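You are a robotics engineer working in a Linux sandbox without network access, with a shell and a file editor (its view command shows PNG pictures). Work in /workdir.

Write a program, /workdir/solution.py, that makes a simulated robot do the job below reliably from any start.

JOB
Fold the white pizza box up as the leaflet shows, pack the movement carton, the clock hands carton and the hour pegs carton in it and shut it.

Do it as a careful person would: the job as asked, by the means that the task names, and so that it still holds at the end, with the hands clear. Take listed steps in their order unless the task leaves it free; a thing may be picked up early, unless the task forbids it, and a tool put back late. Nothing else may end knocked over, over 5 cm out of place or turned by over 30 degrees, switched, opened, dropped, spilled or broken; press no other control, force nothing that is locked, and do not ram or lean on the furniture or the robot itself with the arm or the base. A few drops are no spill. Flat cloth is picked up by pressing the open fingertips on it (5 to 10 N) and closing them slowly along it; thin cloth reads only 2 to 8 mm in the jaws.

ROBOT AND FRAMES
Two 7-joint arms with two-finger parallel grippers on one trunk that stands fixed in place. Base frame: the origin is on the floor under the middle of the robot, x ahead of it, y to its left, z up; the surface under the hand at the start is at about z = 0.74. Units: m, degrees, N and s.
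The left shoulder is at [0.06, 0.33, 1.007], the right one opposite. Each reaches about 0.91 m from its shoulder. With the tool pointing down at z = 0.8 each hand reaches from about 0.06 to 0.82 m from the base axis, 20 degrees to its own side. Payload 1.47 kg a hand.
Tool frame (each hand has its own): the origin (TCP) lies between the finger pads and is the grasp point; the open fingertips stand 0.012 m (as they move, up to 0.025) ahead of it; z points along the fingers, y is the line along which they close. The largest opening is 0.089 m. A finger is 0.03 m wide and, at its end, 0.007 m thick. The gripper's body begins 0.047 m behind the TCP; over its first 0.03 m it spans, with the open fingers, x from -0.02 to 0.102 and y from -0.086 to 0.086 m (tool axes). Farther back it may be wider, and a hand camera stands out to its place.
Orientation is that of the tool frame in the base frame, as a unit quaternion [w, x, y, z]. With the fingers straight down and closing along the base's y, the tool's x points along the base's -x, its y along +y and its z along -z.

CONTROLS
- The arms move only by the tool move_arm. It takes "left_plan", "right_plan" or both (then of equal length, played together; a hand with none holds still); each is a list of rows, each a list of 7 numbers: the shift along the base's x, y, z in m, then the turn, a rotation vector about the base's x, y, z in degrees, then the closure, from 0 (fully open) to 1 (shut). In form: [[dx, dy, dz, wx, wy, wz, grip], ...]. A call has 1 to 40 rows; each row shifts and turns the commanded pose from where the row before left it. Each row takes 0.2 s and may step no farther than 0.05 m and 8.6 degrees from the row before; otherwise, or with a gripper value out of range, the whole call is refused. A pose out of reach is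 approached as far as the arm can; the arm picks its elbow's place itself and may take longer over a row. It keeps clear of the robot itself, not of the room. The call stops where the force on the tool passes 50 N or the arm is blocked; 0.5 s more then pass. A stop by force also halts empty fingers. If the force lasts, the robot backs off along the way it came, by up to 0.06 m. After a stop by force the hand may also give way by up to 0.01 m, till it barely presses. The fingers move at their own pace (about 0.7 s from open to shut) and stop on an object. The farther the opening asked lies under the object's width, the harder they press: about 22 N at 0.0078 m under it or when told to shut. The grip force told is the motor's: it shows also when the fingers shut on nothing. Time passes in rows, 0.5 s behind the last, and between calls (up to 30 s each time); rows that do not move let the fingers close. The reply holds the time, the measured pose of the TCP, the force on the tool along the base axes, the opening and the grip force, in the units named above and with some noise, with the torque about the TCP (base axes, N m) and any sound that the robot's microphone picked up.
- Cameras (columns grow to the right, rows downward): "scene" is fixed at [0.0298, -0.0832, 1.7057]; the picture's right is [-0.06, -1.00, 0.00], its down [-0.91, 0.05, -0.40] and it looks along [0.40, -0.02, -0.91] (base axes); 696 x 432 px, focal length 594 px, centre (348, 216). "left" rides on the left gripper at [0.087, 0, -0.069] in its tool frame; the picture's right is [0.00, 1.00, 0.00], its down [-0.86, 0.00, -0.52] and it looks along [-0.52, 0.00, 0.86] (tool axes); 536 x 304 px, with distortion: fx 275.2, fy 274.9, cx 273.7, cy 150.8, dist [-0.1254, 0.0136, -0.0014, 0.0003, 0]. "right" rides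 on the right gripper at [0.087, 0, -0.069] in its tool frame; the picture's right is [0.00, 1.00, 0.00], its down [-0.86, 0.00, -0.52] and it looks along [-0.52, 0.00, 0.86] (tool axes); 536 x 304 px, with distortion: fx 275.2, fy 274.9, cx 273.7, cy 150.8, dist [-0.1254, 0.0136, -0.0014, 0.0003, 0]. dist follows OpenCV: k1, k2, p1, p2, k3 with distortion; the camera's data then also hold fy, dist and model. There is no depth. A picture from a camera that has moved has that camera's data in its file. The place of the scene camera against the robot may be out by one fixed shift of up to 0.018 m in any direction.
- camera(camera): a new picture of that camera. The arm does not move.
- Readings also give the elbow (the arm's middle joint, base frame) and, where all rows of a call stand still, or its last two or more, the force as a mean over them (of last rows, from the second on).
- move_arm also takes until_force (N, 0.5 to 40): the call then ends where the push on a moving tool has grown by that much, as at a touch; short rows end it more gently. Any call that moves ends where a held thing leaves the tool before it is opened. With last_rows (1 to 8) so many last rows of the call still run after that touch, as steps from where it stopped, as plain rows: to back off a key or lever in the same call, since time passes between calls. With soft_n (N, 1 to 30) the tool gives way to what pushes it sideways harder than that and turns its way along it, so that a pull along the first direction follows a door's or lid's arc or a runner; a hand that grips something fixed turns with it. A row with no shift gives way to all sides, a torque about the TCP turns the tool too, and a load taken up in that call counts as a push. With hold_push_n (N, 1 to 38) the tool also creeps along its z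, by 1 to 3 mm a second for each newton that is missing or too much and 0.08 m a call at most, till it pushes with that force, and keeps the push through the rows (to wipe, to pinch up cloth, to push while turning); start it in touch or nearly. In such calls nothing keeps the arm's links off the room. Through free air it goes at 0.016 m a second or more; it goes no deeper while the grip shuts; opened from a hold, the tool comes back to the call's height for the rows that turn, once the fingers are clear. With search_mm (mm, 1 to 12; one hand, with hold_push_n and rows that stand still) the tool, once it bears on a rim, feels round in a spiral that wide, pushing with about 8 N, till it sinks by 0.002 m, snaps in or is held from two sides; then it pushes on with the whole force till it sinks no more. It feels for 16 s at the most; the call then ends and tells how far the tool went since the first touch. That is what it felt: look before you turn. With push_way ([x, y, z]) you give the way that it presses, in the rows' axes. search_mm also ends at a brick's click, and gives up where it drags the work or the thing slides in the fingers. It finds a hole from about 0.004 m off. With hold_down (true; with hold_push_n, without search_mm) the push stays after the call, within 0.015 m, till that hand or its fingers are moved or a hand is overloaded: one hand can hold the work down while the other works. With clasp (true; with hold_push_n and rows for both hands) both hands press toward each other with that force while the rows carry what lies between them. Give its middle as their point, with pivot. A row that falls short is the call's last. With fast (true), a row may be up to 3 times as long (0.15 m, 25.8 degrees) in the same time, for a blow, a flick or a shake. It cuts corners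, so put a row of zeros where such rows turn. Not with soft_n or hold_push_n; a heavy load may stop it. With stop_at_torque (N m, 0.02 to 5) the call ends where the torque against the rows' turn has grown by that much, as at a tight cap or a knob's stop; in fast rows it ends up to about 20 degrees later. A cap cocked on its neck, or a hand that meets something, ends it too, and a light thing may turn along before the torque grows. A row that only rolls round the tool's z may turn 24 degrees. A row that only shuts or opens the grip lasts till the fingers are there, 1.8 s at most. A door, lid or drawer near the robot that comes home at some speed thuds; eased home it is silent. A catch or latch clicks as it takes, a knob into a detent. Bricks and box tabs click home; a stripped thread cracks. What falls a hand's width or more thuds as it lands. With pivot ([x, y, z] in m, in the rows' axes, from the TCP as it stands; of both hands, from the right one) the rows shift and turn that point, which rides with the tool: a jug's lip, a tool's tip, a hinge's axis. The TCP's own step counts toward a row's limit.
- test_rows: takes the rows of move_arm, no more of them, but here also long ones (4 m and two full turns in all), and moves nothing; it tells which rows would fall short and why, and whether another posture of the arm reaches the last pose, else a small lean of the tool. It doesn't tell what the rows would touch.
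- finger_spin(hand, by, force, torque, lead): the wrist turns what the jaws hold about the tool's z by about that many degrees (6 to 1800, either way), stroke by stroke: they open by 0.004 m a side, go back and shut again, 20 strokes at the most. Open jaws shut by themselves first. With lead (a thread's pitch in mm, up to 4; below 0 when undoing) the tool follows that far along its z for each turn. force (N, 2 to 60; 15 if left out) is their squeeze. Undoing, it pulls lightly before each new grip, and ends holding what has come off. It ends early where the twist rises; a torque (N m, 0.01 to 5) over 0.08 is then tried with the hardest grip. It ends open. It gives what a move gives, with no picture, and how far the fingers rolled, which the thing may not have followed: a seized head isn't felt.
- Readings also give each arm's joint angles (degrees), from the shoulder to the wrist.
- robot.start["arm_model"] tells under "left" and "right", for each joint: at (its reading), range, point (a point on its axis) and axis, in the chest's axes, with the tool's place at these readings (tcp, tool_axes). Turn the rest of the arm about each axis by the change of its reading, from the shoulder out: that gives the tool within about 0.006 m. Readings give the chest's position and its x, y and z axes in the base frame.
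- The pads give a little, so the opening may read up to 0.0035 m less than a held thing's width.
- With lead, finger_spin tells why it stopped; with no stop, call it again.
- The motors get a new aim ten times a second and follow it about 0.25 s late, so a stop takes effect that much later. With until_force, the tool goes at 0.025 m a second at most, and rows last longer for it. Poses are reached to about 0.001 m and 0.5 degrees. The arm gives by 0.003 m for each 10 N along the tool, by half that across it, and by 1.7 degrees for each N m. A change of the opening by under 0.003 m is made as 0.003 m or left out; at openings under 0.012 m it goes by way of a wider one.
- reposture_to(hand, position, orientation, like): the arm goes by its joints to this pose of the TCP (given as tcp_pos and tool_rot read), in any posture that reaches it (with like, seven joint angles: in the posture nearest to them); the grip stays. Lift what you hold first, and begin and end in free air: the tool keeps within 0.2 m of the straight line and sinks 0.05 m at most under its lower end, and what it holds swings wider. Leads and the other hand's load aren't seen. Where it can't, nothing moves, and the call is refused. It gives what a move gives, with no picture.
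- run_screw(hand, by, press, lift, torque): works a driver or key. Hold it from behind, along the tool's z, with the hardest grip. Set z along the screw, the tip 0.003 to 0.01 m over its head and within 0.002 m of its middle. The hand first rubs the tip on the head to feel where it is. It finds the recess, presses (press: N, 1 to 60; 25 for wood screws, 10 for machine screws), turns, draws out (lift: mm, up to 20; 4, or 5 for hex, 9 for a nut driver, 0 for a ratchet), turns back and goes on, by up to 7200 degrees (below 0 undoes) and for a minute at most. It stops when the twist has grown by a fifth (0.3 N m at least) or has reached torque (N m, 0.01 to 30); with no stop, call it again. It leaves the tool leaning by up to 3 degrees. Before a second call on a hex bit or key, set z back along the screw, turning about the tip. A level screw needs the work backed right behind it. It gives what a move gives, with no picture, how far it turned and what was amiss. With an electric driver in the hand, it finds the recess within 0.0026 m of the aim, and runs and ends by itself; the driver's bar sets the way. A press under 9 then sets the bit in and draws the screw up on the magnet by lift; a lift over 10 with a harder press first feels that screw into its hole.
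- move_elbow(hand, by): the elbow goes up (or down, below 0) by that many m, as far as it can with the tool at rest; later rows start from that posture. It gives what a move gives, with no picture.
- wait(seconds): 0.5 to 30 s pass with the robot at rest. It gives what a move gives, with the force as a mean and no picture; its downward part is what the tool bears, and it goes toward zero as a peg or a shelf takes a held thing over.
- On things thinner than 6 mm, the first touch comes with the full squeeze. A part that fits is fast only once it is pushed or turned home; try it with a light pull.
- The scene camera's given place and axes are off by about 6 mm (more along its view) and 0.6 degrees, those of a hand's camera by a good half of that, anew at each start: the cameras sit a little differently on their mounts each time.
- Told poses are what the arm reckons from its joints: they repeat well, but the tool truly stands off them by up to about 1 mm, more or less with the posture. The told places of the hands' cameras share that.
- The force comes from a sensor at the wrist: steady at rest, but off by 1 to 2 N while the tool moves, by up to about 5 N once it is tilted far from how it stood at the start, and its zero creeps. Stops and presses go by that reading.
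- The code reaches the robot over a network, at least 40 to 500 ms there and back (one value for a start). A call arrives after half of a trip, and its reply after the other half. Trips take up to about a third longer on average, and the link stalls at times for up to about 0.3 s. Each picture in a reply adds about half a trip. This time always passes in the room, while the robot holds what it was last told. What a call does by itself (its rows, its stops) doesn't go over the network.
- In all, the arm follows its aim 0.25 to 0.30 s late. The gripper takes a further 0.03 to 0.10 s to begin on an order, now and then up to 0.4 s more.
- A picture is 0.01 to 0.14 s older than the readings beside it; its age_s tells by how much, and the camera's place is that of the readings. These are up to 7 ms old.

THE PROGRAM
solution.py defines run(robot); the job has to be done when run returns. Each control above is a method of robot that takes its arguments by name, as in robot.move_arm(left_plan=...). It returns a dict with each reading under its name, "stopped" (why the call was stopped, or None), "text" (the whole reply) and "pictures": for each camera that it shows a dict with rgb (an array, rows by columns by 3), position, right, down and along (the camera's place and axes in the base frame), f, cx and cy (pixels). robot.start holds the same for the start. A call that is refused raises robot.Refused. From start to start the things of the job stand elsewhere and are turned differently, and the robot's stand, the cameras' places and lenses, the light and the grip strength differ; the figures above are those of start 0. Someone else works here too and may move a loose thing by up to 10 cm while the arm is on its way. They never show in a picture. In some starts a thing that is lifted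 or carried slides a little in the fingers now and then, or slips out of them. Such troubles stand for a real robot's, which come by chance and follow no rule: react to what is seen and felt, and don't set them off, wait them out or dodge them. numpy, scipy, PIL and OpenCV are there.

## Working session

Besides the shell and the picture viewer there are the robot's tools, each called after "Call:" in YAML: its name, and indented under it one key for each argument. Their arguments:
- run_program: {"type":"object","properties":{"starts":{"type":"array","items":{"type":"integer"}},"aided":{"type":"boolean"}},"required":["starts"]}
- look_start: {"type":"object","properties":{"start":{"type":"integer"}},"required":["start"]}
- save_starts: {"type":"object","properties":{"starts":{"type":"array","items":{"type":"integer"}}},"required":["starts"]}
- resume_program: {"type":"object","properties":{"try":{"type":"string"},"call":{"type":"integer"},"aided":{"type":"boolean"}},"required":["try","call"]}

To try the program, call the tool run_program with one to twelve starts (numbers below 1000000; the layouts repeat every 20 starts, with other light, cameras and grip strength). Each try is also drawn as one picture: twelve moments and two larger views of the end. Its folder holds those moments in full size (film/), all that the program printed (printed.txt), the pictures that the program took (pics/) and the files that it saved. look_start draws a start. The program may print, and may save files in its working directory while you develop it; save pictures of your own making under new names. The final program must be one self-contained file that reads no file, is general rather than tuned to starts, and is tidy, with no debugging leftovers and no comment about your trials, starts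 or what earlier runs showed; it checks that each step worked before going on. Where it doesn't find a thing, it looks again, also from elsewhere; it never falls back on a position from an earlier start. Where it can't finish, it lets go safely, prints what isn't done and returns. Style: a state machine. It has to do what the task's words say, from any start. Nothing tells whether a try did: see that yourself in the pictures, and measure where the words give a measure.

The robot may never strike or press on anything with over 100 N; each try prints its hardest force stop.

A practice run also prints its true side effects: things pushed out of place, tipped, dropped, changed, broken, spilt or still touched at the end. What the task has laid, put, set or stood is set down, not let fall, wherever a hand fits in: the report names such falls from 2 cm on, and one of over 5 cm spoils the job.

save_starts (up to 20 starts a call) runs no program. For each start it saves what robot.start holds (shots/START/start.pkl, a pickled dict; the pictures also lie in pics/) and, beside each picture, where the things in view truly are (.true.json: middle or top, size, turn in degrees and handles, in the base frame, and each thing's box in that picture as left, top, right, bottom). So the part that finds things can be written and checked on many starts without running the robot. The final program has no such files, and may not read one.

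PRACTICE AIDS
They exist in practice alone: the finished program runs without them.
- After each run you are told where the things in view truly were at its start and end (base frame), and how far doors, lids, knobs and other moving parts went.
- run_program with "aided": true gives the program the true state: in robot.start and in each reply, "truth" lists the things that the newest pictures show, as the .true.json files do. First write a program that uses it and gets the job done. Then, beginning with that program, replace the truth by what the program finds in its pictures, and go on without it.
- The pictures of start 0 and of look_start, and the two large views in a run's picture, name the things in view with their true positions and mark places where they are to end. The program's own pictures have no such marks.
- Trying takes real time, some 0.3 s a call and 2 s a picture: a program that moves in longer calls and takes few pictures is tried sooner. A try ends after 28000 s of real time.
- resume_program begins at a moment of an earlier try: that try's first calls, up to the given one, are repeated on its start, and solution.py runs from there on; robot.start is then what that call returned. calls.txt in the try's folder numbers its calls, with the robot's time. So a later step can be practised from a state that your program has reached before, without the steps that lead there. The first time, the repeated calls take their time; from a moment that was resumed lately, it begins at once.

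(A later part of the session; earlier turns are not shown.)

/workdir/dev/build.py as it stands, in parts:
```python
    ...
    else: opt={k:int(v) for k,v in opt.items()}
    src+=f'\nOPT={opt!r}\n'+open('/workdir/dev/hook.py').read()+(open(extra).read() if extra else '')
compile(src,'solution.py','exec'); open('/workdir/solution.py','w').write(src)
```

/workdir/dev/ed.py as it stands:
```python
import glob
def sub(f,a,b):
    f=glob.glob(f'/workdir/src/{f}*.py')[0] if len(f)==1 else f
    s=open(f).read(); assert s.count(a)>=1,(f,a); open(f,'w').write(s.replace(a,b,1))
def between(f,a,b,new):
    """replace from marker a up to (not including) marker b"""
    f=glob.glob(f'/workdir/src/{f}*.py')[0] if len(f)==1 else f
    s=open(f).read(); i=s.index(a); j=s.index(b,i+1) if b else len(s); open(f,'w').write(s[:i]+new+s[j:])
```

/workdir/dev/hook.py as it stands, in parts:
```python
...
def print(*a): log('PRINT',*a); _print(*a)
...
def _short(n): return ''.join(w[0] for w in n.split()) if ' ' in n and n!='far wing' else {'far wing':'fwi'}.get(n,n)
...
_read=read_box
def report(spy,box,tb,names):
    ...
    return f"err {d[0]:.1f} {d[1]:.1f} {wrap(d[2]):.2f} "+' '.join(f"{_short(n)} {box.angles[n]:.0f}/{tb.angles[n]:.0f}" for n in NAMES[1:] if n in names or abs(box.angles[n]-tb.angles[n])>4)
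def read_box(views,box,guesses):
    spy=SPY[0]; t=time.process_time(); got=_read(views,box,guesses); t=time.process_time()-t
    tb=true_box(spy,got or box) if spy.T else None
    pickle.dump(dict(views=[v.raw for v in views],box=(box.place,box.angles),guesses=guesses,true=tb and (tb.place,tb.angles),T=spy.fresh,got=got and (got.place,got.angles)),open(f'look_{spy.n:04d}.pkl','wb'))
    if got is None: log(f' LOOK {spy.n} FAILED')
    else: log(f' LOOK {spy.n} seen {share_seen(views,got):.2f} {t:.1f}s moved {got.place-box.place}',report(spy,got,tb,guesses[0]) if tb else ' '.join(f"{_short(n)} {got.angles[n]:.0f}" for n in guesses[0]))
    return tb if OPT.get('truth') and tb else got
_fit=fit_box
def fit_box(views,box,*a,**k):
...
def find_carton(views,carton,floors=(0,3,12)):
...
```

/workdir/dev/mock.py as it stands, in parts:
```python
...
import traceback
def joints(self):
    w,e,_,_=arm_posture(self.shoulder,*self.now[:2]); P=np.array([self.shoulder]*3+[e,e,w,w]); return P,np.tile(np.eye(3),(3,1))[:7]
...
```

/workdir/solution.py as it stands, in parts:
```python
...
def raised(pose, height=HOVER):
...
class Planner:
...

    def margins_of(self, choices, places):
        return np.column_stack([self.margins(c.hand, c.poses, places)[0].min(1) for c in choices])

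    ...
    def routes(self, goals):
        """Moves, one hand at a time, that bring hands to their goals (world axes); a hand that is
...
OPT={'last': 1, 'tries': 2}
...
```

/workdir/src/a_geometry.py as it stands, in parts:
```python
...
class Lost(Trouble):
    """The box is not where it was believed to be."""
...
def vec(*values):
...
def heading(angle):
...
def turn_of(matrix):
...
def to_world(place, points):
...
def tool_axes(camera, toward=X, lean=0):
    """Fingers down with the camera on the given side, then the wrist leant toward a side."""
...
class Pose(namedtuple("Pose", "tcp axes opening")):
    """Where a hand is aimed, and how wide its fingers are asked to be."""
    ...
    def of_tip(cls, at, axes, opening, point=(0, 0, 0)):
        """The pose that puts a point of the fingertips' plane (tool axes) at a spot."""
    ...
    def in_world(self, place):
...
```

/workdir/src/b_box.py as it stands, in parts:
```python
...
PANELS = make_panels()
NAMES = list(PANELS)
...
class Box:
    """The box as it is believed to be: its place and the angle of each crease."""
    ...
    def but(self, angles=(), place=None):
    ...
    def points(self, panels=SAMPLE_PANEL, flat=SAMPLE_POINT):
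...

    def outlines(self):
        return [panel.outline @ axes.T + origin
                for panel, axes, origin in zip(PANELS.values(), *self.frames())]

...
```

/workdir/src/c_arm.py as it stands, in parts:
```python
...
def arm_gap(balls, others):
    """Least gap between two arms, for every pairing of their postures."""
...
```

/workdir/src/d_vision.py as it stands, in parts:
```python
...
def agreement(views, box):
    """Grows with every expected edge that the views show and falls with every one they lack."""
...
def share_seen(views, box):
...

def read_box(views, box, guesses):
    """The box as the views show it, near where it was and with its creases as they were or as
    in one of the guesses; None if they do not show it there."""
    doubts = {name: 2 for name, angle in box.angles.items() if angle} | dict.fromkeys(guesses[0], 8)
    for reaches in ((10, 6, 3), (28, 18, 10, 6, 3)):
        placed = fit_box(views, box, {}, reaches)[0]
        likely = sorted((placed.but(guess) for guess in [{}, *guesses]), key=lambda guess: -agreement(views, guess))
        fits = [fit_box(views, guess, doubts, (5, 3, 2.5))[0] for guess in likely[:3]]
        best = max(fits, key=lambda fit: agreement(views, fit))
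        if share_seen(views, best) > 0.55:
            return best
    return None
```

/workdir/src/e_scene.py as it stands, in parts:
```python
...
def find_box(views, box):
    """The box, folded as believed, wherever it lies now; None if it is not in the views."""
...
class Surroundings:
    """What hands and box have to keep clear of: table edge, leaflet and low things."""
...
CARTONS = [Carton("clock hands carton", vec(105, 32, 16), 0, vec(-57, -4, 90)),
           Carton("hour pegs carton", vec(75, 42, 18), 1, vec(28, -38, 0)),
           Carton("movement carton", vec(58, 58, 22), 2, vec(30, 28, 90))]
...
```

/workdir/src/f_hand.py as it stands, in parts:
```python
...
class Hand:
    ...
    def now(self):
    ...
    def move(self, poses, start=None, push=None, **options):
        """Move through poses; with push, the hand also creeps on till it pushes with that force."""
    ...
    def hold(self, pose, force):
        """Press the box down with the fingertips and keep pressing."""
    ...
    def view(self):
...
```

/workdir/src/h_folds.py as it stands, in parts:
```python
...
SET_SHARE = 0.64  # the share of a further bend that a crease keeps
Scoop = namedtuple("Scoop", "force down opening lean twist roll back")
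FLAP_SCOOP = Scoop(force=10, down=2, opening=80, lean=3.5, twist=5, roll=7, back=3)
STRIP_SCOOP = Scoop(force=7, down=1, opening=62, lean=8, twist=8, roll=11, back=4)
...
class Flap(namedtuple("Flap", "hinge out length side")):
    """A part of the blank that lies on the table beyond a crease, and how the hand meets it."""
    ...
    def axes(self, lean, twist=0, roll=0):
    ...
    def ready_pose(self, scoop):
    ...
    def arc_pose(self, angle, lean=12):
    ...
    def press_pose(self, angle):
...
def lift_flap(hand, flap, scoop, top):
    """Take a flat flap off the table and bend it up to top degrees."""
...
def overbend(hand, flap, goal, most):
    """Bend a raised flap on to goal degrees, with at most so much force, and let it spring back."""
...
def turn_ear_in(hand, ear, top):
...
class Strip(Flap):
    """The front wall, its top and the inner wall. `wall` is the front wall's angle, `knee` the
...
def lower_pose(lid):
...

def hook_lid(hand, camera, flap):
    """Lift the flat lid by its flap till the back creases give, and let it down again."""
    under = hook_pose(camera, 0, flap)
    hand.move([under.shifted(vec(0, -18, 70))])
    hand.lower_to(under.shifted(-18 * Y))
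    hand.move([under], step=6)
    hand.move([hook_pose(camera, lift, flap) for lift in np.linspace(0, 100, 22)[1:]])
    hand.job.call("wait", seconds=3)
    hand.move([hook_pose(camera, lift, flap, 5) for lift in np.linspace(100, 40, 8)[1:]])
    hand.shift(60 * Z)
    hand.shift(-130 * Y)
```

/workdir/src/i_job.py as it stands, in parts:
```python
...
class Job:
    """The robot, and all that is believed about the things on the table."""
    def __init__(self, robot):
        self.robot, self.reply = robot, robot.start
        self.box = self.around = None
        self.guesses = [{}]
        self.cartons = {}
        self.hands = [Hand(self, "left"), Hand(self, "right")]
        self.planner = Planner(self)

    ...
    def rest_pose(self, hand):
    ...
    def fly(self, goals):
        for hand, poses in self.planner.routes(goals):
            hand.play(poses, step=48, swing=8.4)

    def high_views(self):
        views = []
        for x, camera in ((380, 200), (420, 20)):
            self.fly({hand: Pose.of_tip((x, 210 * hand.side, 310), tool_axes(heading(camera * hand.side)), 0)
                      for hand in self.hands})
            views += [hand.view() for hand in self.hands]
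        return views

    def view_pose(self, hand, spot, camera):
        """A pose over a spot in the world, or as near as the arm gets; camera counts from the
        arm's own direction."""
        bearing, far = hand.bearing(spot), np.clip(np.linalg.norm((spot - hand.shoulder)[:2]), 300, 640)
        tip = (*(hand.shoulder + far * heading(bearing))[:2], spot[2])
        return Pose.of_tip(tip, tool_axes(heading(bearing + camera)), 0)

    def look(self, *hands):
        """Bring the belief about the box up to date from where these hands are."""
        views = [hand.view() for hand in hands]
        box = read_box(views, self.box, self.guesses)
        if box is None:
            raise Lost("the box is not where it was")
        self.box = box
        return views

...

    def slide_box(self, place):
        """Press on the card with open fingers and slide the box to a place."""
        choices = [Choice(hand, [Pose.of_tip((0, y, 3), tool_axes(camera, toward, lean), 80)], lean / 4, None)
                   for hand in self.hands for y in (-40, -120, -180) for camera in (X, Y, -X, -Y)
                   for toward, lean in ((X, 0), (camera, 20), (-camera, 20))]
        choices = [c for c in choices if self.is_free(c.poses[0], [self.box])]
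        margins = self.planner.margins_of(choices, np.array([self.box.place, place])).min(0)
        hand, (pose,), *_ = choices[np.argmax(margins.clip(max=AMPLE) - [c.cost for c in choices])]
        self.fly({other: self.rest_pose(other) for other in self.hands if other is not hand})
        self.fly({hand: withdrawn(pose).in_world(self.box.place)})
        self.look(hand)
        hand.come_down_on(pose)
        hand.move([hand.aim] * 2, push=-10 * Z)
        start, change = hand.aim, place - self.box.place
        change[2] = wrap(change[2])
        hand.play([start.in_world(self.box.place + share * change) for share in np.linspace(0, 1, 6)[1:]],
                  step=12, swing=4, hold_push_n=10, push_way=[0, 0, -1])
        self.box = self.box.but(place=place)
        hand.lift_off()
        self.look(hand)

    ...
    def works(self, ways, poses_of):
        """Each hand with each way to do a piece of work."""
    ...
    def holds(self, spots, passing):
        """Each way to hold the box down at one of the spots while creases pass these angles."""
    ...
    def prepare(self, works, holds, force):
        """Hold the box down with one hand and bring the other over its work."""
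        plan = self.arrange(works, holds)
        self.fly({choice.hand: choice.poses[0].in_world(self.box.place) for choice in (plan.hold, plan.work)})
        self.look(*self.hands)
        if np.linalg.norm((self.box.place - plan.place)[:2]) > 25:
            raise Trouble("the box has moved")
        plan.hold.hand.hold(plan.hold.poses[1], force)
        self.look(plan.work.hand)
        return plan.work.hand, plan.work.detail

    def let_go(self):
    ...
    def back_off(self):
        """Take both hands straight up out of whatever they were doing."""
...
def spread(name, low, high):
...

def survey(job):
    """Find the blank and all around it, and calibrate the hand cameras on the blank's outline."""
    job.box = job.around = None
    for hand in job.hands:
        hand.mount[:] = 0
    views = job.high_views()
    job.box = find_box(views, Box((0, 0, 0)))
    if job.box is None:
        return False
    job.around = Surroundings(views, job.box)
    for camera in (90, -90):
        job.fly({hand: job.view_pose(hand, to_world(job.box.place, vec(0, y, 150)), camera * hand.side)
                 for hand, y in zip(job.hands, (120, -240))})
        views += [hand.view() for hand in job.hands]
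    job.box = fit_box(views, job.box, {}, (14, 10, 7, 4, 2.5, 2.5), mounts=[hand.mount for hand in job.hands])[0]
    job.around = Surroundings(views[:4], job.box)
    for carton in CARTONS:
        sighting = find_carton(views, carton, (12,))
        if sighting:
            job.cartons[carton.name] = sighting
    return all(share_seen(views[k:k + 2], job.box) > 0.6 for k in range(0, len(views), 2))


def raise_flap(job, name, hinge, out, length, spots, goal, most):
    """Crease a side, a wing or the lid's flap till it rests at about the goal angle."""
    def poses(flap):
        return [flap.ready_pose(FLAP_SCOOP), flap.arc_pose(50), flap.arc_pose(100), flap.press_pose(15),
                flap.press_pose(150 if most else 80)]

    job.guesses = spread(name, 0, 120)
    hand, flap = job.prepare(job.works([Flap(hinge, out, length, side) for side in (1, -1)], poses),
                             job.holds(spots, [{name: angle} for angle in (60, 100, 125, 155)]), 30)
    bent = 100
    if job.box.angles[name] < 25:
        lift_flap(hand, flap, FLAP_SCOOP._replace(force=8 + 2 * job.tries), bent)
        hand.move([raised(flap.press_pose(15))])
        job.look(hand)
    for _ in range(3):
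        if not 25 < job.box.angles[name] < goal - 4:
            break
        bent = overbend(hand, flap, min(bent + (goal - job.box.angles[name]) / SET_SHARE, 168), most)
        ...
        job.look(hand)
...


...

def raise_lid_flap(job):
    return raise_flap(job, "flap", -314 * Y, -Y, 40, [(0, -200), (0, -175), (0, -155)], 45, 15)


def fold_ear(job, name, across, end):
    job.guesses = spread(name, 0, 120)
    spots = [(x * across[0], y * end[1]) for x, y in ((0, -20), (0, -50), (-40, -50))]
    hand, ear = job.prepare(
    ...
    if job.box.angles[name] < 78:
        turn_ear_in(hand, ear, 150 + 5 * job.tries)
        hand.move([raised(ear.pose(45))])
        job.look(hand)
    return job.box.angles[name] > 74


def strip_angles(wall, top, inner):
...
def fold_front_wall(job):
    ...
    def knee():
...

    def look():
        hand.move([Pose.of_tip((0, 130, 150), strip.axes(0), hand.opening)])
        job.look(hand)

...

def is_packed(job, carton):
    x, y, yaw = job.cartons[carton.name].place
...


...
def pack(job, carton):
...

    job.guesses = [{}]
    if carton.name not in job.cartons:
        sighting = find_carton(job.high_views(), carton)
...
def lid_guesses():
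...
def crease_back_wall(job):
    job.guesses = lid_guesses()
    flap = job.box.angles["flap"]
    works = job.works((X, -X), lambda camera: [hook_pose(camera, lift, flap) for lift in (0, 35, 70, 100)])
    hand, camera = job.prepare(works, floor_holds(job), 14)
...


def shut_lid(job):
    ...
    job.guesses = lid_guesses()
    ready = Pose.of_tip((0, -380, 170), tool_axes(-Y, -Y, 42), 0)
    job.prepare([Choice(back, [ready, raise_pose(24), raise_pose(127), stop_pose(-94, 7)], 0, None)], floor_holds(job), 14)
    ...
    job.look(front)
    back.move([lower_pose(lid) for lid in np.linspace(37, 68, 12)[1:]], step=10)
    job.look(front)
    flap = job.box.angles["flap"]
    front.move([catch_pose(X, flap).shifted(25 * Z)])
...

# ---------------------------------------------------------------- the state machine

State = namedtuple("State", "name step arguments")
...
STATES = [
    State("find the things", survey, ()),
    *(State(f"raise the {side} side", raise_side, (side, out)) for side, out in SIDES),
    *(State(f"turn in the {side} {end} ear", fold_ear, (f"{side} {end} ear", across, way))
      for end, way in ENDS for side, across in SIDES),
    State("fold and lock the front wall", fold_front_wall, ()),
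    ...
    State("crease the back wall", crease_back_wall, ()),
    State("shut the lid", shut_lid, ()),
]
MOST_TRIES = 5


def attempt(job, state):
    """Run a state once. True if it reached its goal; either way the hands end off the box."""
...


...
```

View /workdir/v/a.png

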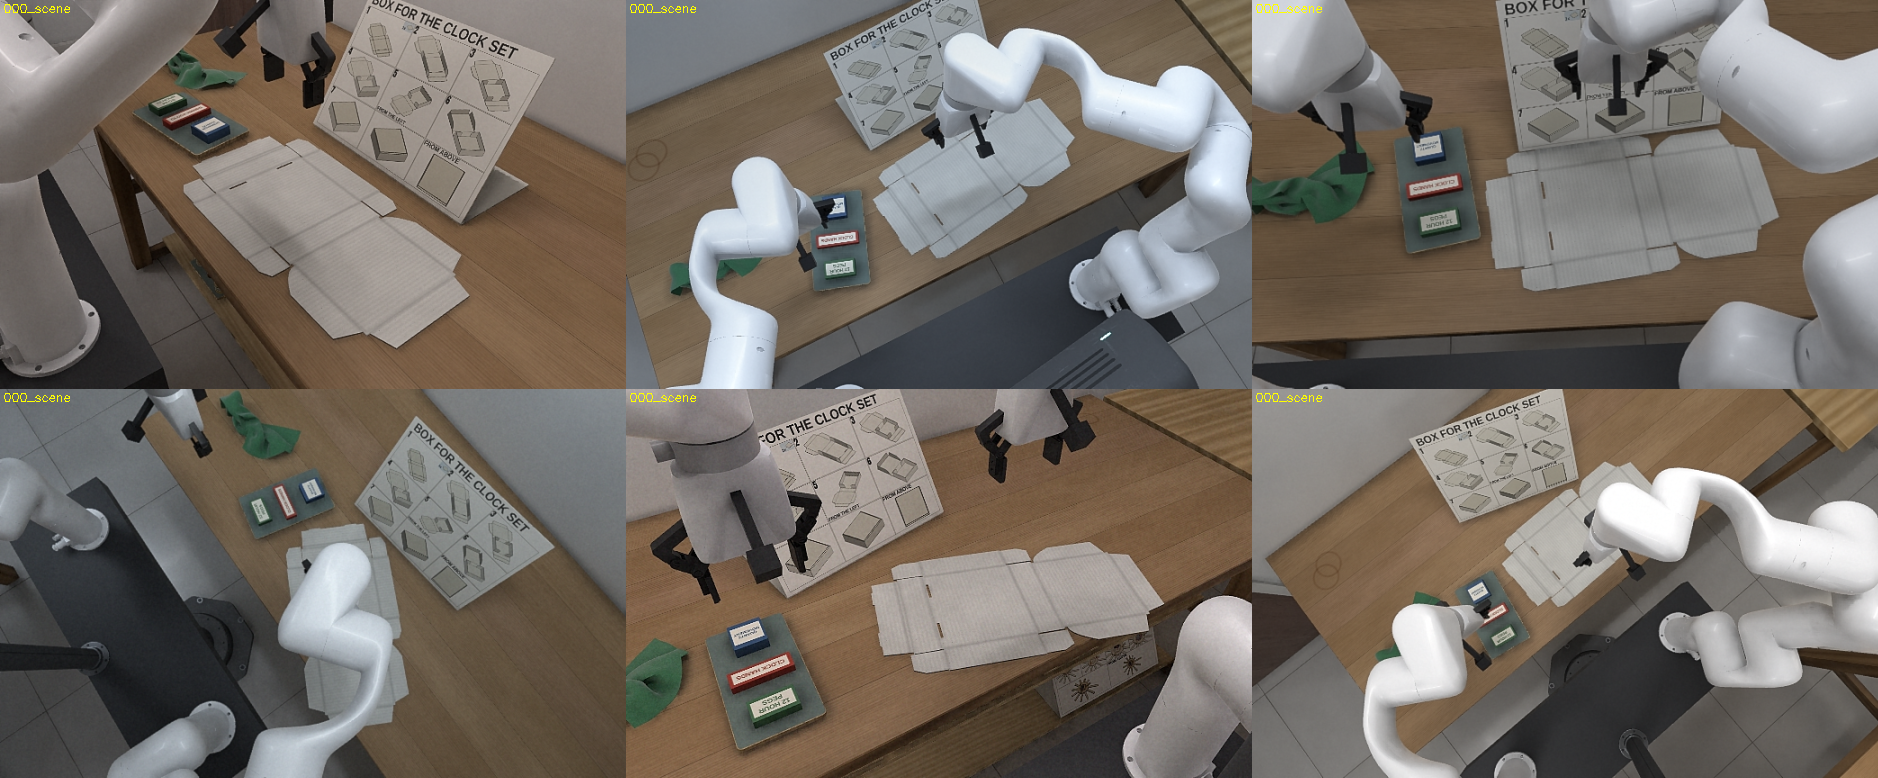

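```bash
cd /workdir/dev; cat > /tmp/e1.py <<'EOF'
from ed import *
between('d','def read_box(',None,'''def read_box(views, box, guesses):
    """The box as the views show it, near where it was and with its creases as they were or as
    in one of the guesses, and its lead over the guesses that differ much from it. None if the
    views do not show it there."""
    doubts = ({name: 2 for name, angle in box.angles.items() if angle}
              | {name: 8 for guess in guesses for name in guess})
    for reaches in ((10, 6, 3), (28, 18, 10, 6, 3)):
        placed = fit_box(views, box, {}, reaches)[0]
        likely = sorted((placed.but(guess) for guess in [{}, *guesses]), key=lambda guess: -agreement(views, guess))
        fits = [fit_box(views, guess, doubts, (5, 3, 2.5))[0] for guess in likely[:3]]
        best = max(fits, key=lambda fit: agreement(views, fit))
        if share_seen(views, best) > 0.55:
            rivals = [agreement(views, rival) for rival in map(best.but, guesses) if rival.differs_from(best)]
            return best, agreement(views, best) - max(rivals, default=-np.inf)
    return None, 0
''')
sub('b','''    def outlines(self):''','''    def differs_from(self, other):
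        gaps = np.linalg.norm(self.points() - other.points(), axis=1)
        return np.sum(gaps > 12) > 5

    def outlines(self):''')
sub('h','FLAP_SCOOP = Scoop(force=10, down=2,','FLAP_SCOOP = Scoop(force=9, down=4.5,')
sub('i','''        self.guesses = [{}]
        self.cartons = {}''','''        self.guesses = []
        self.cartons = {}
        self.tries = 1''')
between('i','    def high_views(self):','    def view_pose(','''    def high_views(self):
        views = []
        for x, lean in ((340, 20), (380, 0), (430, -20)):
            self.fly({hand: Pose.of_tip((x, 210 * hand.side, 310), tool_axes(heading(190 * hand.side), X, lean), 0)
                      for hand in self.hands})
            views += [hand.view() for hand in self.hands]
        return views

''')
between('i','    def look(self, *hands):','    def slide_box(','''    def read(self, views):
        """Bring the belief about the box up to date. Guesses are kept till views decide them."""
        box, lead = read_box(views, self.box, self.guesses)
        if box is None:
            raise Lost("the box is not where it was")
        self.box, self.guesses = box, self.guesses if lead < 4 else []
        return views

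    def look(self, *hands):
        return self.read([hand.view() for hand in hands])

    def inspect(self, hand):
        """Look at the box; while creases stay in doubt, look at them from other sides too."""
        views, start = self.look(hand), hand.now
        for swing in (80, -80, 40, -40, 130, -130):
            if self.guesses and len(views) < 3:
                spot = self.box.outlines()[NAMES.index(next(iter(self.guesses[0])))].mean(0)
                camera = math.degrees(math.atan2(start.axes[1, 0], start.axes[0, 0])) + swing
                pose = Pose.of_tip((*spot[:2], max(spot[2] + 90, 140)), tool_axes(heading(camera)), hand.opening)
                if self.planner.clearance(hand, pose) > 5:
                    self.fly({hand: pose})
                    views = self.read(views + [hand.view()])
        self.guesses = []

    def find_again(self):
        views = self.high_views()
        self.box = find_box(views, self.box) or self.box
        self.read(views)

''')
sub('i','''        plan.hold.hand.hold(plan.hold.poses[1], force)
        self.look(plan.work.hand)
''','''        plan.hold.hand.hold(plan.hold.poses[1], force)
        self.inspect(plan.work.hand)
        self.fly({plan.work.hand: plan.work.poses[0].in_world(self.box.place)})
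''')
sub('i','''        for hand, poses in self.planner.routes(goals):
''','''        goals = {hand: goal for hand, goal in goals.items() if not hand.is_near(goal)}
        for hand, poses in self.planner.routes(goals):
''')
sub('f','''    def joints(self):''','''    def is_near(self, pose):
        return (np.linalg.norm(pose.tcp - self.now.tcp) < 12 and pose.opening == self.opening
                and np.linalg.norm(turn_of(pose.axes @ self.now.axes.T)) < 4)

    def joints(self):''')
sub('g','''    def margins_of(''','''    def clearance(self, hand, pose):
        """The margin of a pose in world axes, with the other hand where it is."""
        margins, balls = self.margins(hand, [pose])
        return min(margins.min(), *(arm_gap(balls, other.balls()).min() for other in self.job.hands if other is not hand))

    def margins_of(''')
between('i','def survey(job):','def raise_lid_flap','''def survey(job):
    """Find the blank and all around it, and calibrate the hand cameras on the blank's outline."""
    job.box = job.around = None
    for hand in job.hands:
        hand.mount[:] = 0
    high = job.high_views()
    job.box = find_box(high, Box((0, 0, 0)))
    if job.box is None:
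        return False
    job.around, low = Surroundings(high, job.box), []
    for camera in (90, -90):
        job.fly({hand: job.view_pose(hand, to_world(job.box.place, vec(0, y, 150)), camera * hand.side)
                 for hand, y in zip(job.hands, (120, -240))})
        low += [hand.view() for hand in job.hands]
    views = high + low
    job.box = fit_box(views, job.box, {}, (14, 10, 7, 4, 2.5, 2.5), mounts=[hand.mount for hand in job.hands])[0]
    job.around = Surroundings(high, job.box)
    for carton in CARTONS:
        sighting = find_carton(views, carton, (12,))
        if sighting:
            job.cartons[carton.name] = sighting
    return all(share_seen(views[k:k + 2], job.box) > 0.6 for k in range(0, len(views), 2))


def raise_flap(job, name, hinge, out, length, spots, goal, most):
    """Crease a side, a wing or the lid's flap till it rests at about the goal angle."""
    def poses(flap):
        return [flap.ready_pose(FLAP_SCOOP), flap.arc_pose(50), flap.arc_pose(100), flap.press_pose(15),
                flap.press_pose(150 if most else 80)]

    def check():
        hand.move([raised(flap.press_pose(15))])
        job.inspect(hand)
        job.fly({hand: raised(flap.press_pose(15)).in_world(job.box.place)})

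    ears = [ear for ear, panel in PANELS.items() if panel.parent == name]
    guesses = [guess | dict.fromkeys(ears, bend) for guess in spread(name, 0, 120) for bend in (0, -18)[:1 + bool(ears)]]
    hand, flap = job.prepare(job.works([Flap(hinge, out, length, side) for side in (1, -1)], poses),
                             job.holds(spots, [{name: angle} for angle in (60, 100, 125, 155)]), 30)
    bent = 100
    if job.box.angles[name] < 25:
        job.guesses = guesses
        lift_flap(hand, flap, FLAP_SCOOP._replace(force=7 + 1.5 * job.tries), bent)
        check()
    for _ in range(3):
        if not 25 < job.box.angles[name] < goal - 4:
            break
        job.guesses = guesses
        bent = overbend(hand, flap, min(bent + (goal - job.box.angles[name]) / SET_SHARE, 168), most)
        check()
    return job.box.angles[name] > goal - 7


def raise_side(job, side, out):
    spots = [(x * out[0], y) for y in (0, 35, -35) for x in (0, -20, -40)]
    return raise_flap(job, f"{side} side", 96.5 * out, out, 49.1, spots, 90, 30)


def raise_wing(job, side, out):
    spots = [(x * out[0], y) for y in (-215, -180) for x in (-35, 0)]
    return raise_flap(job, f"{side} wing", 92 * out - 247 * Y, out, 39.4, spots, 95, 15)


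''')
sub('i','''    job.guesses = spread(name, 0, 120)
    spots = [(x * across[0]''','''    spots = [(x * across[0]''')
sub('i','''        turn_ear_in(hand, ear, 150 + 5 * job.tries)
        hand.move([raised(ear.pose(45))])
        job.look(hand)''','''        job.guesses = spread(name, -30, 120)
        turn_ear_in(hand, ear, 150 + 5 * job.tries)
        hand.move([raised(ear.pose(45))])
        job.inspect(hand)''')
between('i','''    def look():
        hand.move([Pose.of_tip((0, 130, 150)''','def is_packed','''    def work(motion, *arguments):
        job.guesses = guesses
        outcome = motion(hand, strip, *arguments)
        over = Pose.of_tip((0, 130, 150), strip.axes(0), hand.opening)
        hand.move([over])
        job.inspect(hand)
        job.fly({hand: over.in_world(job.box.place)})
        return outcome

    guesses = ([strip_angles(0, 0, 0), strip_angles(89, 92, 87), strip_angles(89, 70, 104)]
               + [strip_angles(wall, knee * 0.6, knee * 0.4) for wall in range(10, 91, 8) for knee in range(0, 151, 15)])
    hand, strip = job.prepare(job.works([Strip(91.5 * Y, Y, 101.1, side) for side in (-1, 1)], poses),
                              job.holds([(0, -55), (35, -50), (-35, -50)], []), 30)
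    if job.box.angles["front wall"] < 25:
        work(crease_strip, STRIP_SCOOP._replace(force=5 + 2 * job.tries))
    if job.box.angles["front wall"] > 25 and knee() < 65:
        work(curl_strip)
    if 65 <= knee() < 155:
        work(roll_strip)
    if knee() < 155:
        return False
    thickness, height = work(lock_strip)
    return thickness < 13 and height < 52.5 and job.box.angles["front wall"] > 85


''')
sub('i','''    job.guesses = [{}]
    if carton.name not in''','''    if carton.name not in''')
sub('i','''    job.guesses = lid_guesses()
    flap = job.box.angles["flap"]
    works''','''    flap = job.box.angles["flap"]
    works''')
sub('i','''        hook_lid(hand, camera, flap)
        job.look(hand)''','''        job.guesses = lid_guesses()
        hook_lid(hand, camera, flap)
        job.inspect(hand)''')
sub('i','''    job.guesses = lid_guesses()
    ready = Pose''','''    ready = Pose''')
sub('i','''    back.move([lower_pose(lid) for lid in np.linspace(37, 68, 12)[1:]], step=10)
''','''    back.move([lower_pose(lid) for lid in np.linspace(37, 68, 12)[1:]], step=10)
    job.guesses = spread("lid", 24, 84)
''')
between('i','def attempt(job, state):',None,'''def recover(job, trouble):
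    """Get the hands off the work, and find the box again if it is lost."""
    try:
        job.back_off()
        if isinstance(trouble, Lost):
            job.find_again()
    except (Trouble, job.robot.Refused) as further:
        print(f"backing off: {further}")


def attempt(job, state):
    """Run a state once. True if it reached its goal; either way the hands end off the box."""
    try:
        done = state.step(job, *state.arguments)
        job.let_go()
        return done
    except (Trouble, job.robot.Refused) as trouble:
        print(f"{state.name}: {trouble}")
        recover(job, trouble)
        return False


def run(robot):
    job, index = Job(robot), 0
    while index < len(STATES) and job.tries <= MOST_TRIES:
        if attempt(job, STATES[index]):
            index, job.tries = index + 1, 1
        else:
            job.tries += 1
    if index < len(STATES):
        print("Not done:", ", ".join(state.name for state in STATES[index:]))
    else:
        print("The box is folded, packed and shut.")
''')
sub('/workdir/dev/hook.py','got=_read(views,box,guesses); t=','got,lead=_read(views,box,guesses); names=guesses[0] if guesses else []; t=')
sub('/workdir/dev/hook.py','''seen {share_seen(views,got):.2f} {t:.1f}s moved {got.place-box.place}',report(spy,got,tb,guesses[0]) if tb else ' '.join(f"{_short(n)} {got.angles[n]:.0f}" for n in guesses[0]))
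    return tb if OPT.get('truth') and tb else got''','''seen {share_seen(views,got):.2f}'+(f' lead {lead:.0f}' if guesses else '')+f' moved {got.place-box.place}',report(spy,got,tb,names) if tb else ' '.join(f"{_short(n)} {got.angles[n]:.0f}" for n in names))
    return (tb,99) if OPT.get('truth') and tb else (got,lead)''')
EOF
python3 /tmp/e1.py; cat mock.py | head -80
```

```text
# kinematic mock: runs the whole state machine without physics or pictures
exec(open('/workdir/dev/plan.py').read().split("def arrange(")[0])
class Mock:
    class Refused(Exception): pass
    def __init__(s,start): s.start=start; s.r={k:v for k,v in start.items() if k.startswith(('left','right'))}; s.r['stopped']=None; s.rows=0; s.calls=0
    def wait(s,seconds): s.rows+=seconds*5; return dict(s.r,stopped=None)
    def move_arm(s,**k):
        r=s.r; r['stopped']=None; s.calls+=1; s.rows+=3
        fr=[f.name for f in traceback.extract_stack()]
        for h in('left','right'):
            for row in k.get(h+'_plan',[]):
                assert np.linalg.norm(row[:3])<=0.05 and np.linalg.norm(row[3:6])<=8.6 and 0<=row[6]<=1,(row,fr); s.rows+=1
                r[h+'_tcp_pos']=vec(*r[h+'_tcp_pos'])+row[:3]
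                R=turn_by(vec(*row[3:6]))@Rotation.from_quat(np.roll(r[h+'_tool_rot'],-1)).as_matrix(); r[h+'_tool_rot']=np.roll(Rotation.from_matrix(R).as_quat(),1)
                r[h+'_width']=(1-row[6])*0.0888; r[h+'_grasp_force']=10
                z=(r[h+'_tcp_pos']*1000-TABLE+R[:,2]*finger_reach(r[h+'_width']*1000))[2]
                if 'until_force' in k and 'lower_to' not in fr and z<(51 if 'lock_strip' in fr else 3): r['stopped']='as was asked'; break
                w=arm_posture(vec(60,330 if h=='left' else -330,267),r[h+'_tcp_pos']*1000-TABLE,R)
                if w[3]<(-30 if 'fly' in fr else 0) and s.calls>3: WARN.add(f'{h} slack<0 in {fr[-5:-2]}')
        return dict(r)
import traceback
def joints(self):
    w,e,_,_=arm_posture(self.shoulder,*self.now[:2]); P=np.array([self.shoulder]*3+[e,e,w,w]); return P,np.tile(np.eye(3),(3,1))[:7]
Hand.joints=joints; Hand.view=lambda self:None
def wrapstep(name,after):
    f=globals()[name]
    def g(hand,*a,**k):
        try: r=f(hand,*a,**k)
        except Trouble as t:
            if 'slipped' not in str(t): raise
            r=None
        hand.job.box=hand.job.box.but(after(hand.job)); return r
    globals()[name]=g
cur=lambda job:list(job.guesses[0])[0]
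Hand.force=property(lambda self: vec(0,0,0))
_gu=get_under
def get_under(*a):
    try: _gu(*a)
    except Trouble as t:
        if 'slipped' not in str(t): raise
for n,a in (('lift_flap',lambda j:{cur(j):55}),('overbend',lambda j:{cur(j):93}),('turn_ear_in',lambda j:{cur(j):90}),('crease_strip',lambda j:strip_angles(50,12,10)),('curl_strip',lambda j:strip_angles(51,57,33)),('roll_strip',lambda j:strip_angles(89,70,104)),('hook_lid',lambda j:{'back wall':34})): wrapstep(n,a)
read_box=lambda v,b,g:b
def find_carton(views,c,floors=()):
    if floors==(3,): return Sighting(vec(*to_world(JOB.box.place,c.spot*(1,1,0))[:2],c.spot[2]+JOB.box.place[2]),3,0)
    return JOB.cartons.get(c.name) or Sighting(vec(480,160,100),12,0)
Job.high_views_=Job.high_views
_routes=Planner.route
for n in [int(a) for a in sys.argv[1:]]:
    WARN=set(); JOB=job=layout(n); job.robot=Mock(job.robot.start); job.tries=1; t=time.time()
    job.high_views()
    for camera in (90,-90): job.fly({hand: job.view_pose(hand, to_world(job.box.place, vec(0, y, 150)), camera * hand.side) for hand, y in zip(job.hands, (120, -240))})
    res=[attempt(job,s) for s in STATES[1:]]
    print(n,''.join('.' if r else 'F' for r in res),job.robot.calls,'calls',round(job.robot.rows/5),'s',WARN or '',f'{time.time()-t:.0f}s',flush=True)Traceback (most recent call last):
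  File "/tmp/e1.py", line 1, in <module>
    from ed import *
ModuleNotFoundError: No module named 'ed'
```

```bash
cd /workdir/dev; export OMP_NUM_THREADS=1 OPENBLAS_NUM_THREADS=1; export PYTHONPATH=/workdir/dev; python3 /tmp/e1.py; python3 - <<'EOF'
from ed import *
sub('i','''# ---------------------------------------------------------------- the state machine
''','''def rest(job):
    job.fly({hand: job.rest_pose(hand) for hand in job.hands})
    return True


# ---------------------------------------------------------------- the state machine
''')
sub('i','''    State("shut the lid", shut_lid, ()),
''','''    State("shut the lid", shut_lid, ()),
    State("take the hands away", rest, ()),
''')
sub('/workdir/dev/mock.py','read_box=lambda v,b,g:b','read_box=lambda v,b,g:(b,9)')
EOF
python3 mock.py 0 2 9; cd ..; python3 dev/build.py last=6 tries=2
```

```text
Traceback (most recent call last):
  File "/workdir/dev/mock.py", line 2, in <module>
    exec(open('/workdir/dev/plan.py').read().split("def arrange(")[0])
    ~~~~^^^^^^^^^^^^^^^^^^^^^^^^^^^^^^^^^^^^^^^^^^^^^^^^^^^^^^^^^^^^^^
  File "<string>", line 3, in <module>
  File "<string>", line 12, in <module>
ModuleNotFoundError: No module named 'cv2'
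```

```bash
cd /workdir/dev; echo $PYTHONPATH; export OMP_NUM_THREADS=1 OPENBLAS_NUM_THREADS=1; python3 mock.py 0 2 9; cd ..; python3 dev/build.py last=6 tries=2; grep -c inspect solution.py
```

```text
0 ................ 330 calls 669 s  24s
2 ................ 315 calls 679 s {"left slack<0 in ['shift', 'move', 'play']"} 22s
9 ................ 314 calls 667 s {"left slack<0 in ['shift', 'move', 'play']"} 23s
6
```

Call:
run_program:
  starts: [2,7,0]
  aided: true

```text
start 2: the program ran to its end; ended at 350 s after 144 calls; force stops 0; side effects: set box is still touched; set box right front ear is still touched; picture: runs/069_start2/film.png
truly, at the start (base frame, m): white pizza box middle [0.492, -0.262, 0.741], turned -178.0 degrees; movement carton middle [0.473, 0.001, 0.763], turned 9.0 degrees; white pizza box inside top [0.492, -0.263, 0.743], turned -178.0 degrees; clock hands carton middle [0.459, 0.085, 0.76], turned 9.0 degrees; hour pegs carton middle [0.447, 0.159, 0.761], turned 9.0 degrees; order goods board middle [0.46, 0.08, 0.746], turned 9.0 degrees; white pizza box back wall middle [0.496, -0.378, 0.741], turned to -0.0 degrees (shut 90.0, open 0.0); white pizza box right back ear middle [0.375, -0.381, 0.741], turned to 0.0 degrees (shut 90.0, open 0.0); white pizza box right side middle [0.371, -0.266, 0.741], turned to 0.0 degrees (shut 90.0, open 0.0); white pizza box lid middle [0.5, -0.489, 0.741], turned to 0.0 degrees (shut 90.0, open 0.0); white pizza box left back ear middle [0.617, -0.373, 0.741], turned to 0.0 degrees (shut 90.0, open 0.0); white pizza box right lid wing middle [0.389, -0.496, 0.741], turned to 0.0 degrees (shut 90.0, open 0.0); white pizza box left side middle [0.613, -0.258, 0.741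], turned to 0.0 degrees (shut 90.0, open 0.0); white pizza box inner wall middle [0.486, -0.09, 0.741], turned to 0.0 degrees (shut 90.0, open 0.0); white pizza box front wall middle [0.488, -0.145, 0.741], turned to -0.0 degrees (shut 90.0, open 0.0); white pizza box right front ear middle [0.367, -0.148, 0.741], turned to -0.0 degrees (shut 90.0, open 0.0)
truly, at the end (base frame, m): white pizza box middle [0.496, -0.292, 0.741], turned -172.0 degrees; movement carton middle [0.473, 0.001, 0.763], turned 9.0 degrees; white pizza box inside top [0.496, -0.294, 0.743], turned -172.0 degrees; clock hands carton middle [0.459, 0.085, 0.76], turned 9.0 degrees; hour pegs carton middle [0.447, 0.159, 0.761], turned 9.0 degrees; white pizza box right front ear middle [0.404, -0.24, 0.769], turned to 141.7 degrees (shut 90.0, open 0.0); white pizza box back wall middle [0.513, -0.407, 0.741], turned to 0.0 degrees (shut 90.0, open 0.0); white pizza box right side middle [0.396, -0.307, 0.766], turned to 80.0 degrees (shut 90.0, open 0.0); white pizza box front wall middle [0.479, -0.177, 0.742], turned to 0.0 degrees (shut 90.0, open 0.0); white pizza box left side middle [0.592, -0.278, 0.766], turned to 89.7 degrees (shut 90.0, open 0.0); white pizza box wall top middle [0.475, -0.149, 0.742], turned to 0.0 degrees (shut 90.0, open 0.0); white pizza box right back ear middle [0.4, -0.42, 0.763], turned to -27.9 degrees (shut 90.0, open 0.0); white pizza box left back ear middle [0.62, -0.388, 0.766], turned to -26.8 degrees (shut 90.0, open 0.0); white pizza box inner wall middle [0.471, -0.122, 0.742], turned to 0.0 degrees (shut 90.0, open 0.0); white pizza box lid middle [0.529, -0.517, 0.741], turned to -0.0 degrees (shut 90.0, open 0.0); white pizza box left front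 ear middle [0.588, -0.163, 0.766], turned to -26.8 degrees (shut 90.0, open 0.0)
truly, parts that move: white pizza box back wall turns from 90 (shut) to 0 (open) degrees: -0 at the start, -0 to -0 on the way, 0 at the end; white pizza box right back ear turns from 90 (shut) to 0 (open) degrees: 0 at the start, -54 to 0 on the way, -27.9 at the end; white pizza box right side turns from 90 (shut) to 0 (open) degrees: 0 at the start, 0 to 153 on the way, 80 at the end; white pizza box lid turns from 90 (shut) to 0 (open) degrees: 0 at the start, 0 to 0 on the way, -0 at the end; white pizza box left back ear turns from 90 (shut) to 0 (open) degrees: 0 at the start, -51.3 to 0 on the way, -26.8 at the end; white pizza box right lid wing turns from 90 (shut) to 0 (open) degrees: 0 at the start, 0 to 0 on the way, 0 at the end; white pizza box left side turns from 90 (shut) to 0 (open) degrees: 0 at the start, 0 to 152.3 on the way, 89.7 at the end; white pizza box inner wall turns from 90 (shut) to 0 (open) degrees: 0 at the start, 0 to 0 on the way, 0 at the end
raise the far side: the edge slipped off the finger
turn in the near front ear: the left hand fell short in row 14 (row 14: the arm would meet the other arm; short by 0.008 m and 0.0 degrees)
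backing off: the left hand fell short in row 3 (row 3: the arm would meet the other arm; short by 0.015 m and 0.0 degrees)
Not done: turn in the near front ear, turn in the far front ear, turn in the near back ear, turn in the far back ear

start 7: the program ran to its end; ended at 190 s after 89 calls; force stops 0; side effects: none; picture: runs/069_start7/film.png
truly, at the start (base frame, m): white pizza box middle [0.448, -0.137, 0.741], turned -171.0 degrees; movement carton middle [0.524, 0.165, 0.763], turned 72.0 degrees; white pizza box inside top [0.448, -0.139, 0.743], turned -171.0 degrees; clock hands carton middle [0.444, 0.192, 0.76], turned 72.0 degrees; hour pegs carton middle [0.372, 0.215, 0.761], turned 72.0 degrees; order goods board middle [0.448, 0.19, 0.746], turned 72.0 degrees; white pizza box right side middle [0.328, -0.155, 0.741], turned to 0.0 degrees (shut 90.0, open 0.0); white pizza box back wall middle [0.466, -0.252, 0.741], turned to -0.0 degrees (shut 90.0, open 0.0); white pizza box front wall middle [0.431, -0.022, 0.741], turned to -0.0 degrees (shut 90.0, open 0.0); white pizza box left side middle [0.568, -0.119, 0.741], turned to 0.0 degrees (shut 90.0, open 0.0); white pizza box wall top middle [0.426, 0.005, 0.741], turned to -0.0 degrees (shut 90.0, open 0.0); white pizza box right back ear middle [0.346, -0.27, 0.741], turned to 0.0 degrees (shut 90.0, open 0.0); white pizza box inner wall middle [0.422, 0.033, 0.741], turned to -0.0 degrees (shut 90.0, open 0.0); white pizza box right front ear middle [0.311, -0.039, 0.741], turned to -0.0 degrees (shut 90.0, open 0.0); white pizza box left back ear middle [0.585, -0.233, 0.741], turned to 0.0 degrees (shut 90.0, open 0.0); white pizza box left front ear middle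 [0.55, -0.003, 0.741], turned to -0.0 degrees (shut 90.0, open 0.0)
truly, at the end (base frame, m): white pizza box middle [0.451, -0.142, 0.742], turned -171.0 degrees; movement carton middle [0.524, 0.165, 0.763], turned 72.0 degrees; white pizza box inside top [0.451, -0.143, 0.743], turned -171.0 degrees; hour pegs carton middle [0.372, 0.215, 0.761], turned 72.0 degrees; white pizza box right side middle [0.357, -0.156, 0.766], turned to 91.8 degrees (shut 90.0, open 0.0); white pizza box left side middle [0.571, -0.123, 0.742], turned to 0.0 degrees (shut 90.0, open 0.0); white pizza box right front ear middle [0.324, -0.047, 0.767], turned to -32.2 degrees (shut 90.0, open 0.0); white pizza box right back ear middle [0.359, -0.269, 0.766], turned to -32.2 degrees (shut 90.0, open 0.0); white pizza box left front ear middle [0.553, -0.007, 0.742], turned to 0.0 degrees (shut 90.0, open 0.0); white pizza box left back ear middle [0.588, -0.238, 0.742], turned to 0.0 degrees (shut 90.0, open 0.0); white pizza box front wall middle [0.434, -0.027, 0.742], turned to 0.0 degrees (shut 90.0, open 0.0); white pizza box back wall middle [0.469, -0.257, 0.741], turned to -0.0 degrees (shut 90.0, open 0.0); white pizza box wall top middle [0.429, 0.001, 0.742], turned to -0.0 degrees (shut 90.0, open 0.0); box folding leaflet middle [0.762, -0.179, 0.873], turned -83.0 degrees; white pizza box inner wall middle [0.425, 0.028, 0.742], turned to -0.0 degrees (shut 90.0, open 0.0); white pizza box left lid wing middle [0.596, -0.353, 0.742], turned to 0.0 degrees (shut 90.0, open 0.0)
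truly, parts that move: white pizza box right side turns from 90 (shut) to 0 (open) degrees: 0 at the start, 0 to 155 on the way, 91.8 at the end; white pizza box back wall turns from 90 (shut) to 0 (open) degrees: -0 at the start, -0 to -0 on the way, -0 at the end; white pizza box front wall turns from 90 (shut) to 0 (open) degrees: -0 at the start, -0 to -0 on the way, 0 at the end; white pizza box left side turns from 90 (shut) to 0 (open) degrees: 0 at the start, 0 to 0 on the way, 0 at the end; white pizza box wall top turns from 90 (shut) to 0 (open) degrees: -0 at the start, -0 to -0 on the way, -0 at the end; white pizza box right back ear turns from 90 (shut) to 0 (open) degrees: 0 at the start, -60.1 to 0 on the way, -32.2 at the end; white pizza box inner wall turns from 90 (shut) to 0 (open) degrees: -0 at the start, -0 to -0 on the way, -0 at the end; white pizza box right front ear turns from 90 (shut) to 0 (open) degrees: -0 at the start, -60.1 to -0 on the way, -32.2 at the end
raise the far side: the left hand met something on its way down
raise the far side: the left hand met something on its way down
Not done: raise the far side, turn in the near front ear, turn in the far front ear, turn in the near back ear, turn in the far back ear

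start 0: the program ran to its end; ended at 80 s after 40 calls; force stops 0; side effects: none; picture: runs/069_start0/film.png
truly, at the start (base frame, m): white pizza box middle [0.423, -0.136, 0.741], turned -174.0 degrees; movement carton middle [0.559, 0.179, 0.763], turned 100.0 degrees; white pizza box inside top [0.423, -0.138, 0.743], turned -174.0 degrees; clock hands carton middle [0.475, 0.163, 0.76], turned 100.0 degrees; hour pegs carton middle [0.401, 0.15, 0.761], turned 100.0 degrees; box folding leaflet middle [0.672, -0.198, 0.873], turned -84.0 degrees; white pizza box left side middle [0.543, -0.123, 0.741], turned to 0.0 degrees (shut 90.0, open 0.0); white pizza box left back ear middle [0.556, -0.238, 0.741], turned to 0.0 degrees (shut 90.0, open 0.0); white pizza box back wall middle [0.436, -0.252, 0.741], turned to -0.0 degrees (shut 90.0, open 0.0); white pizza box left front ear middle [0.53, -0.006, 0.741], turned to -0.0 degrees (shut 90.0, open 0.0); order goods board middle [0.48, 0.164, 0.746], turned 100.0 degrees; white pizza box front wall middle [0.41, -0.021, 0.741], turned to -0.0 degrees (shut 90.0, open 0.0); white pizza box left lid wing middle [0.559, -0.353, 0.741], turned to 0.0 degrees (shut 90.0, open 0.0); white pizza box wall top middle [0.407, 0.007, 0.741], turned to -0.0 degrees (shut 90.0, open 0.0); white pizza box lid middle [0.449, -0.362, 0.741], turned to 0.0 degrees (shut 90.0, open 0.0); white pizza box right side middle [0.303, -0.15, 0.741], turned to 0.0 degrees (shut 90.0, open 0.0)
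truly, at the end (base frame, m): white pizza box middle [0.423, -0.136, 0.741], turned -174.0 degrees; movement carton middle [0.559, 0.179, 0.763], turned 100.0 degrees; white pizza box inside top [0.423, -0.138, 0.743], turned -174.0 degrees; clock hands carton middle [0.475, 0.163, 0.76], turned 100.0 degrees; hour pegs carton middle [0.401, 0.15, 0.761], turned 100.0 degrees; white pizza box lid middle [0.449, -0.362, 0.741], turned to 0.0 degrees (shut 90.0, open 0.0); white pizza box front wall middle [0.41, -0.021, 0.741], turned to -0.0 degrees (shut 90.0, open 0.0); white pizza box wall top middle [0.407, 0.007, 0.741], turned to -0.0 degrees (shut 90.0, open 0.0); white pizza box inner wall middle [0.404, 0.034, 0.741], turned to 0.0 degrees (shut 90.0, open 0.0); white pizza box lid flap middle [0.461, -0.468, 0.741], turned to 0.0 degrees (shut 90.0, open 0.0); white pizza box left lid wing middle [0.559, -0.353, 0.741], turned to 0.0 degrees (shut 90.0, open 0.0); white pizza box right lid wing middle [0.339, -0.378, 0.741], turned to 0.0 degrees (shut 90.0, open 0.0); white pizza box left front ear middle [0.53, -0.006, 0.741], turned to -0.0 degrees (shut 90.0, open 0.0); white pizza box back wall middle [0.436, -0.252, 0.741], turned to -0.0 degrees (shut 90.0, open 0.0); white pizza box right front ear middle [0.29, -0.033, 0.741], turned to -0.0 degrees (shut 90.0, open 0.0); white pizza box left back ear middle [0.556, -0.238, 0.741], turned to 0.0 degrees (shut 90.0, open 0.0)
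truly, parts that move: white pizza box left side turns from 90 (shut) to 0 (open) degrees: 0 at the start, 0 to 0 on the way, 0 at the end; white pizza box left back ear turns from 90 (shut) to 0 (open) degrees: 0 at the start, 0 to 0 on the way, 0 at the end; white pizza box back wall turns from 90 (shut) to 0 (open) degrees: -0 at the start, -0 to -0 on the way, -0 at the end; white pizza box left front ear turns from 90 (shut) to 0 (open) degrees: -0 at the start, -0 to -0 on the way, -0 at the end; white pizza box front wall turns from 90 (shut) to 0 (open) degrees: -0 at the start, -0 to -0 on the way, -0 at the end; white pizza box left lid wing turns from 90 (shut) to 0 (open) degrees: 0 at the start, 0 to 0 on the way, 0 at the end; white pizza box wall top turns from 90 (shut) to 0 (open) degrees: -0 at the start, -0 to -0 on the way, -0 at the end; white pizza box lid turns from 90 (shut) to 0 (open) degrees: 0 at the start, 0 to 0 on the way, 0 at the end
Not done: find the things, raise the near side, raise the far side, turn in the near front ear, turn in the far front ear, turn in the near back ear, turn in the far back ear
```

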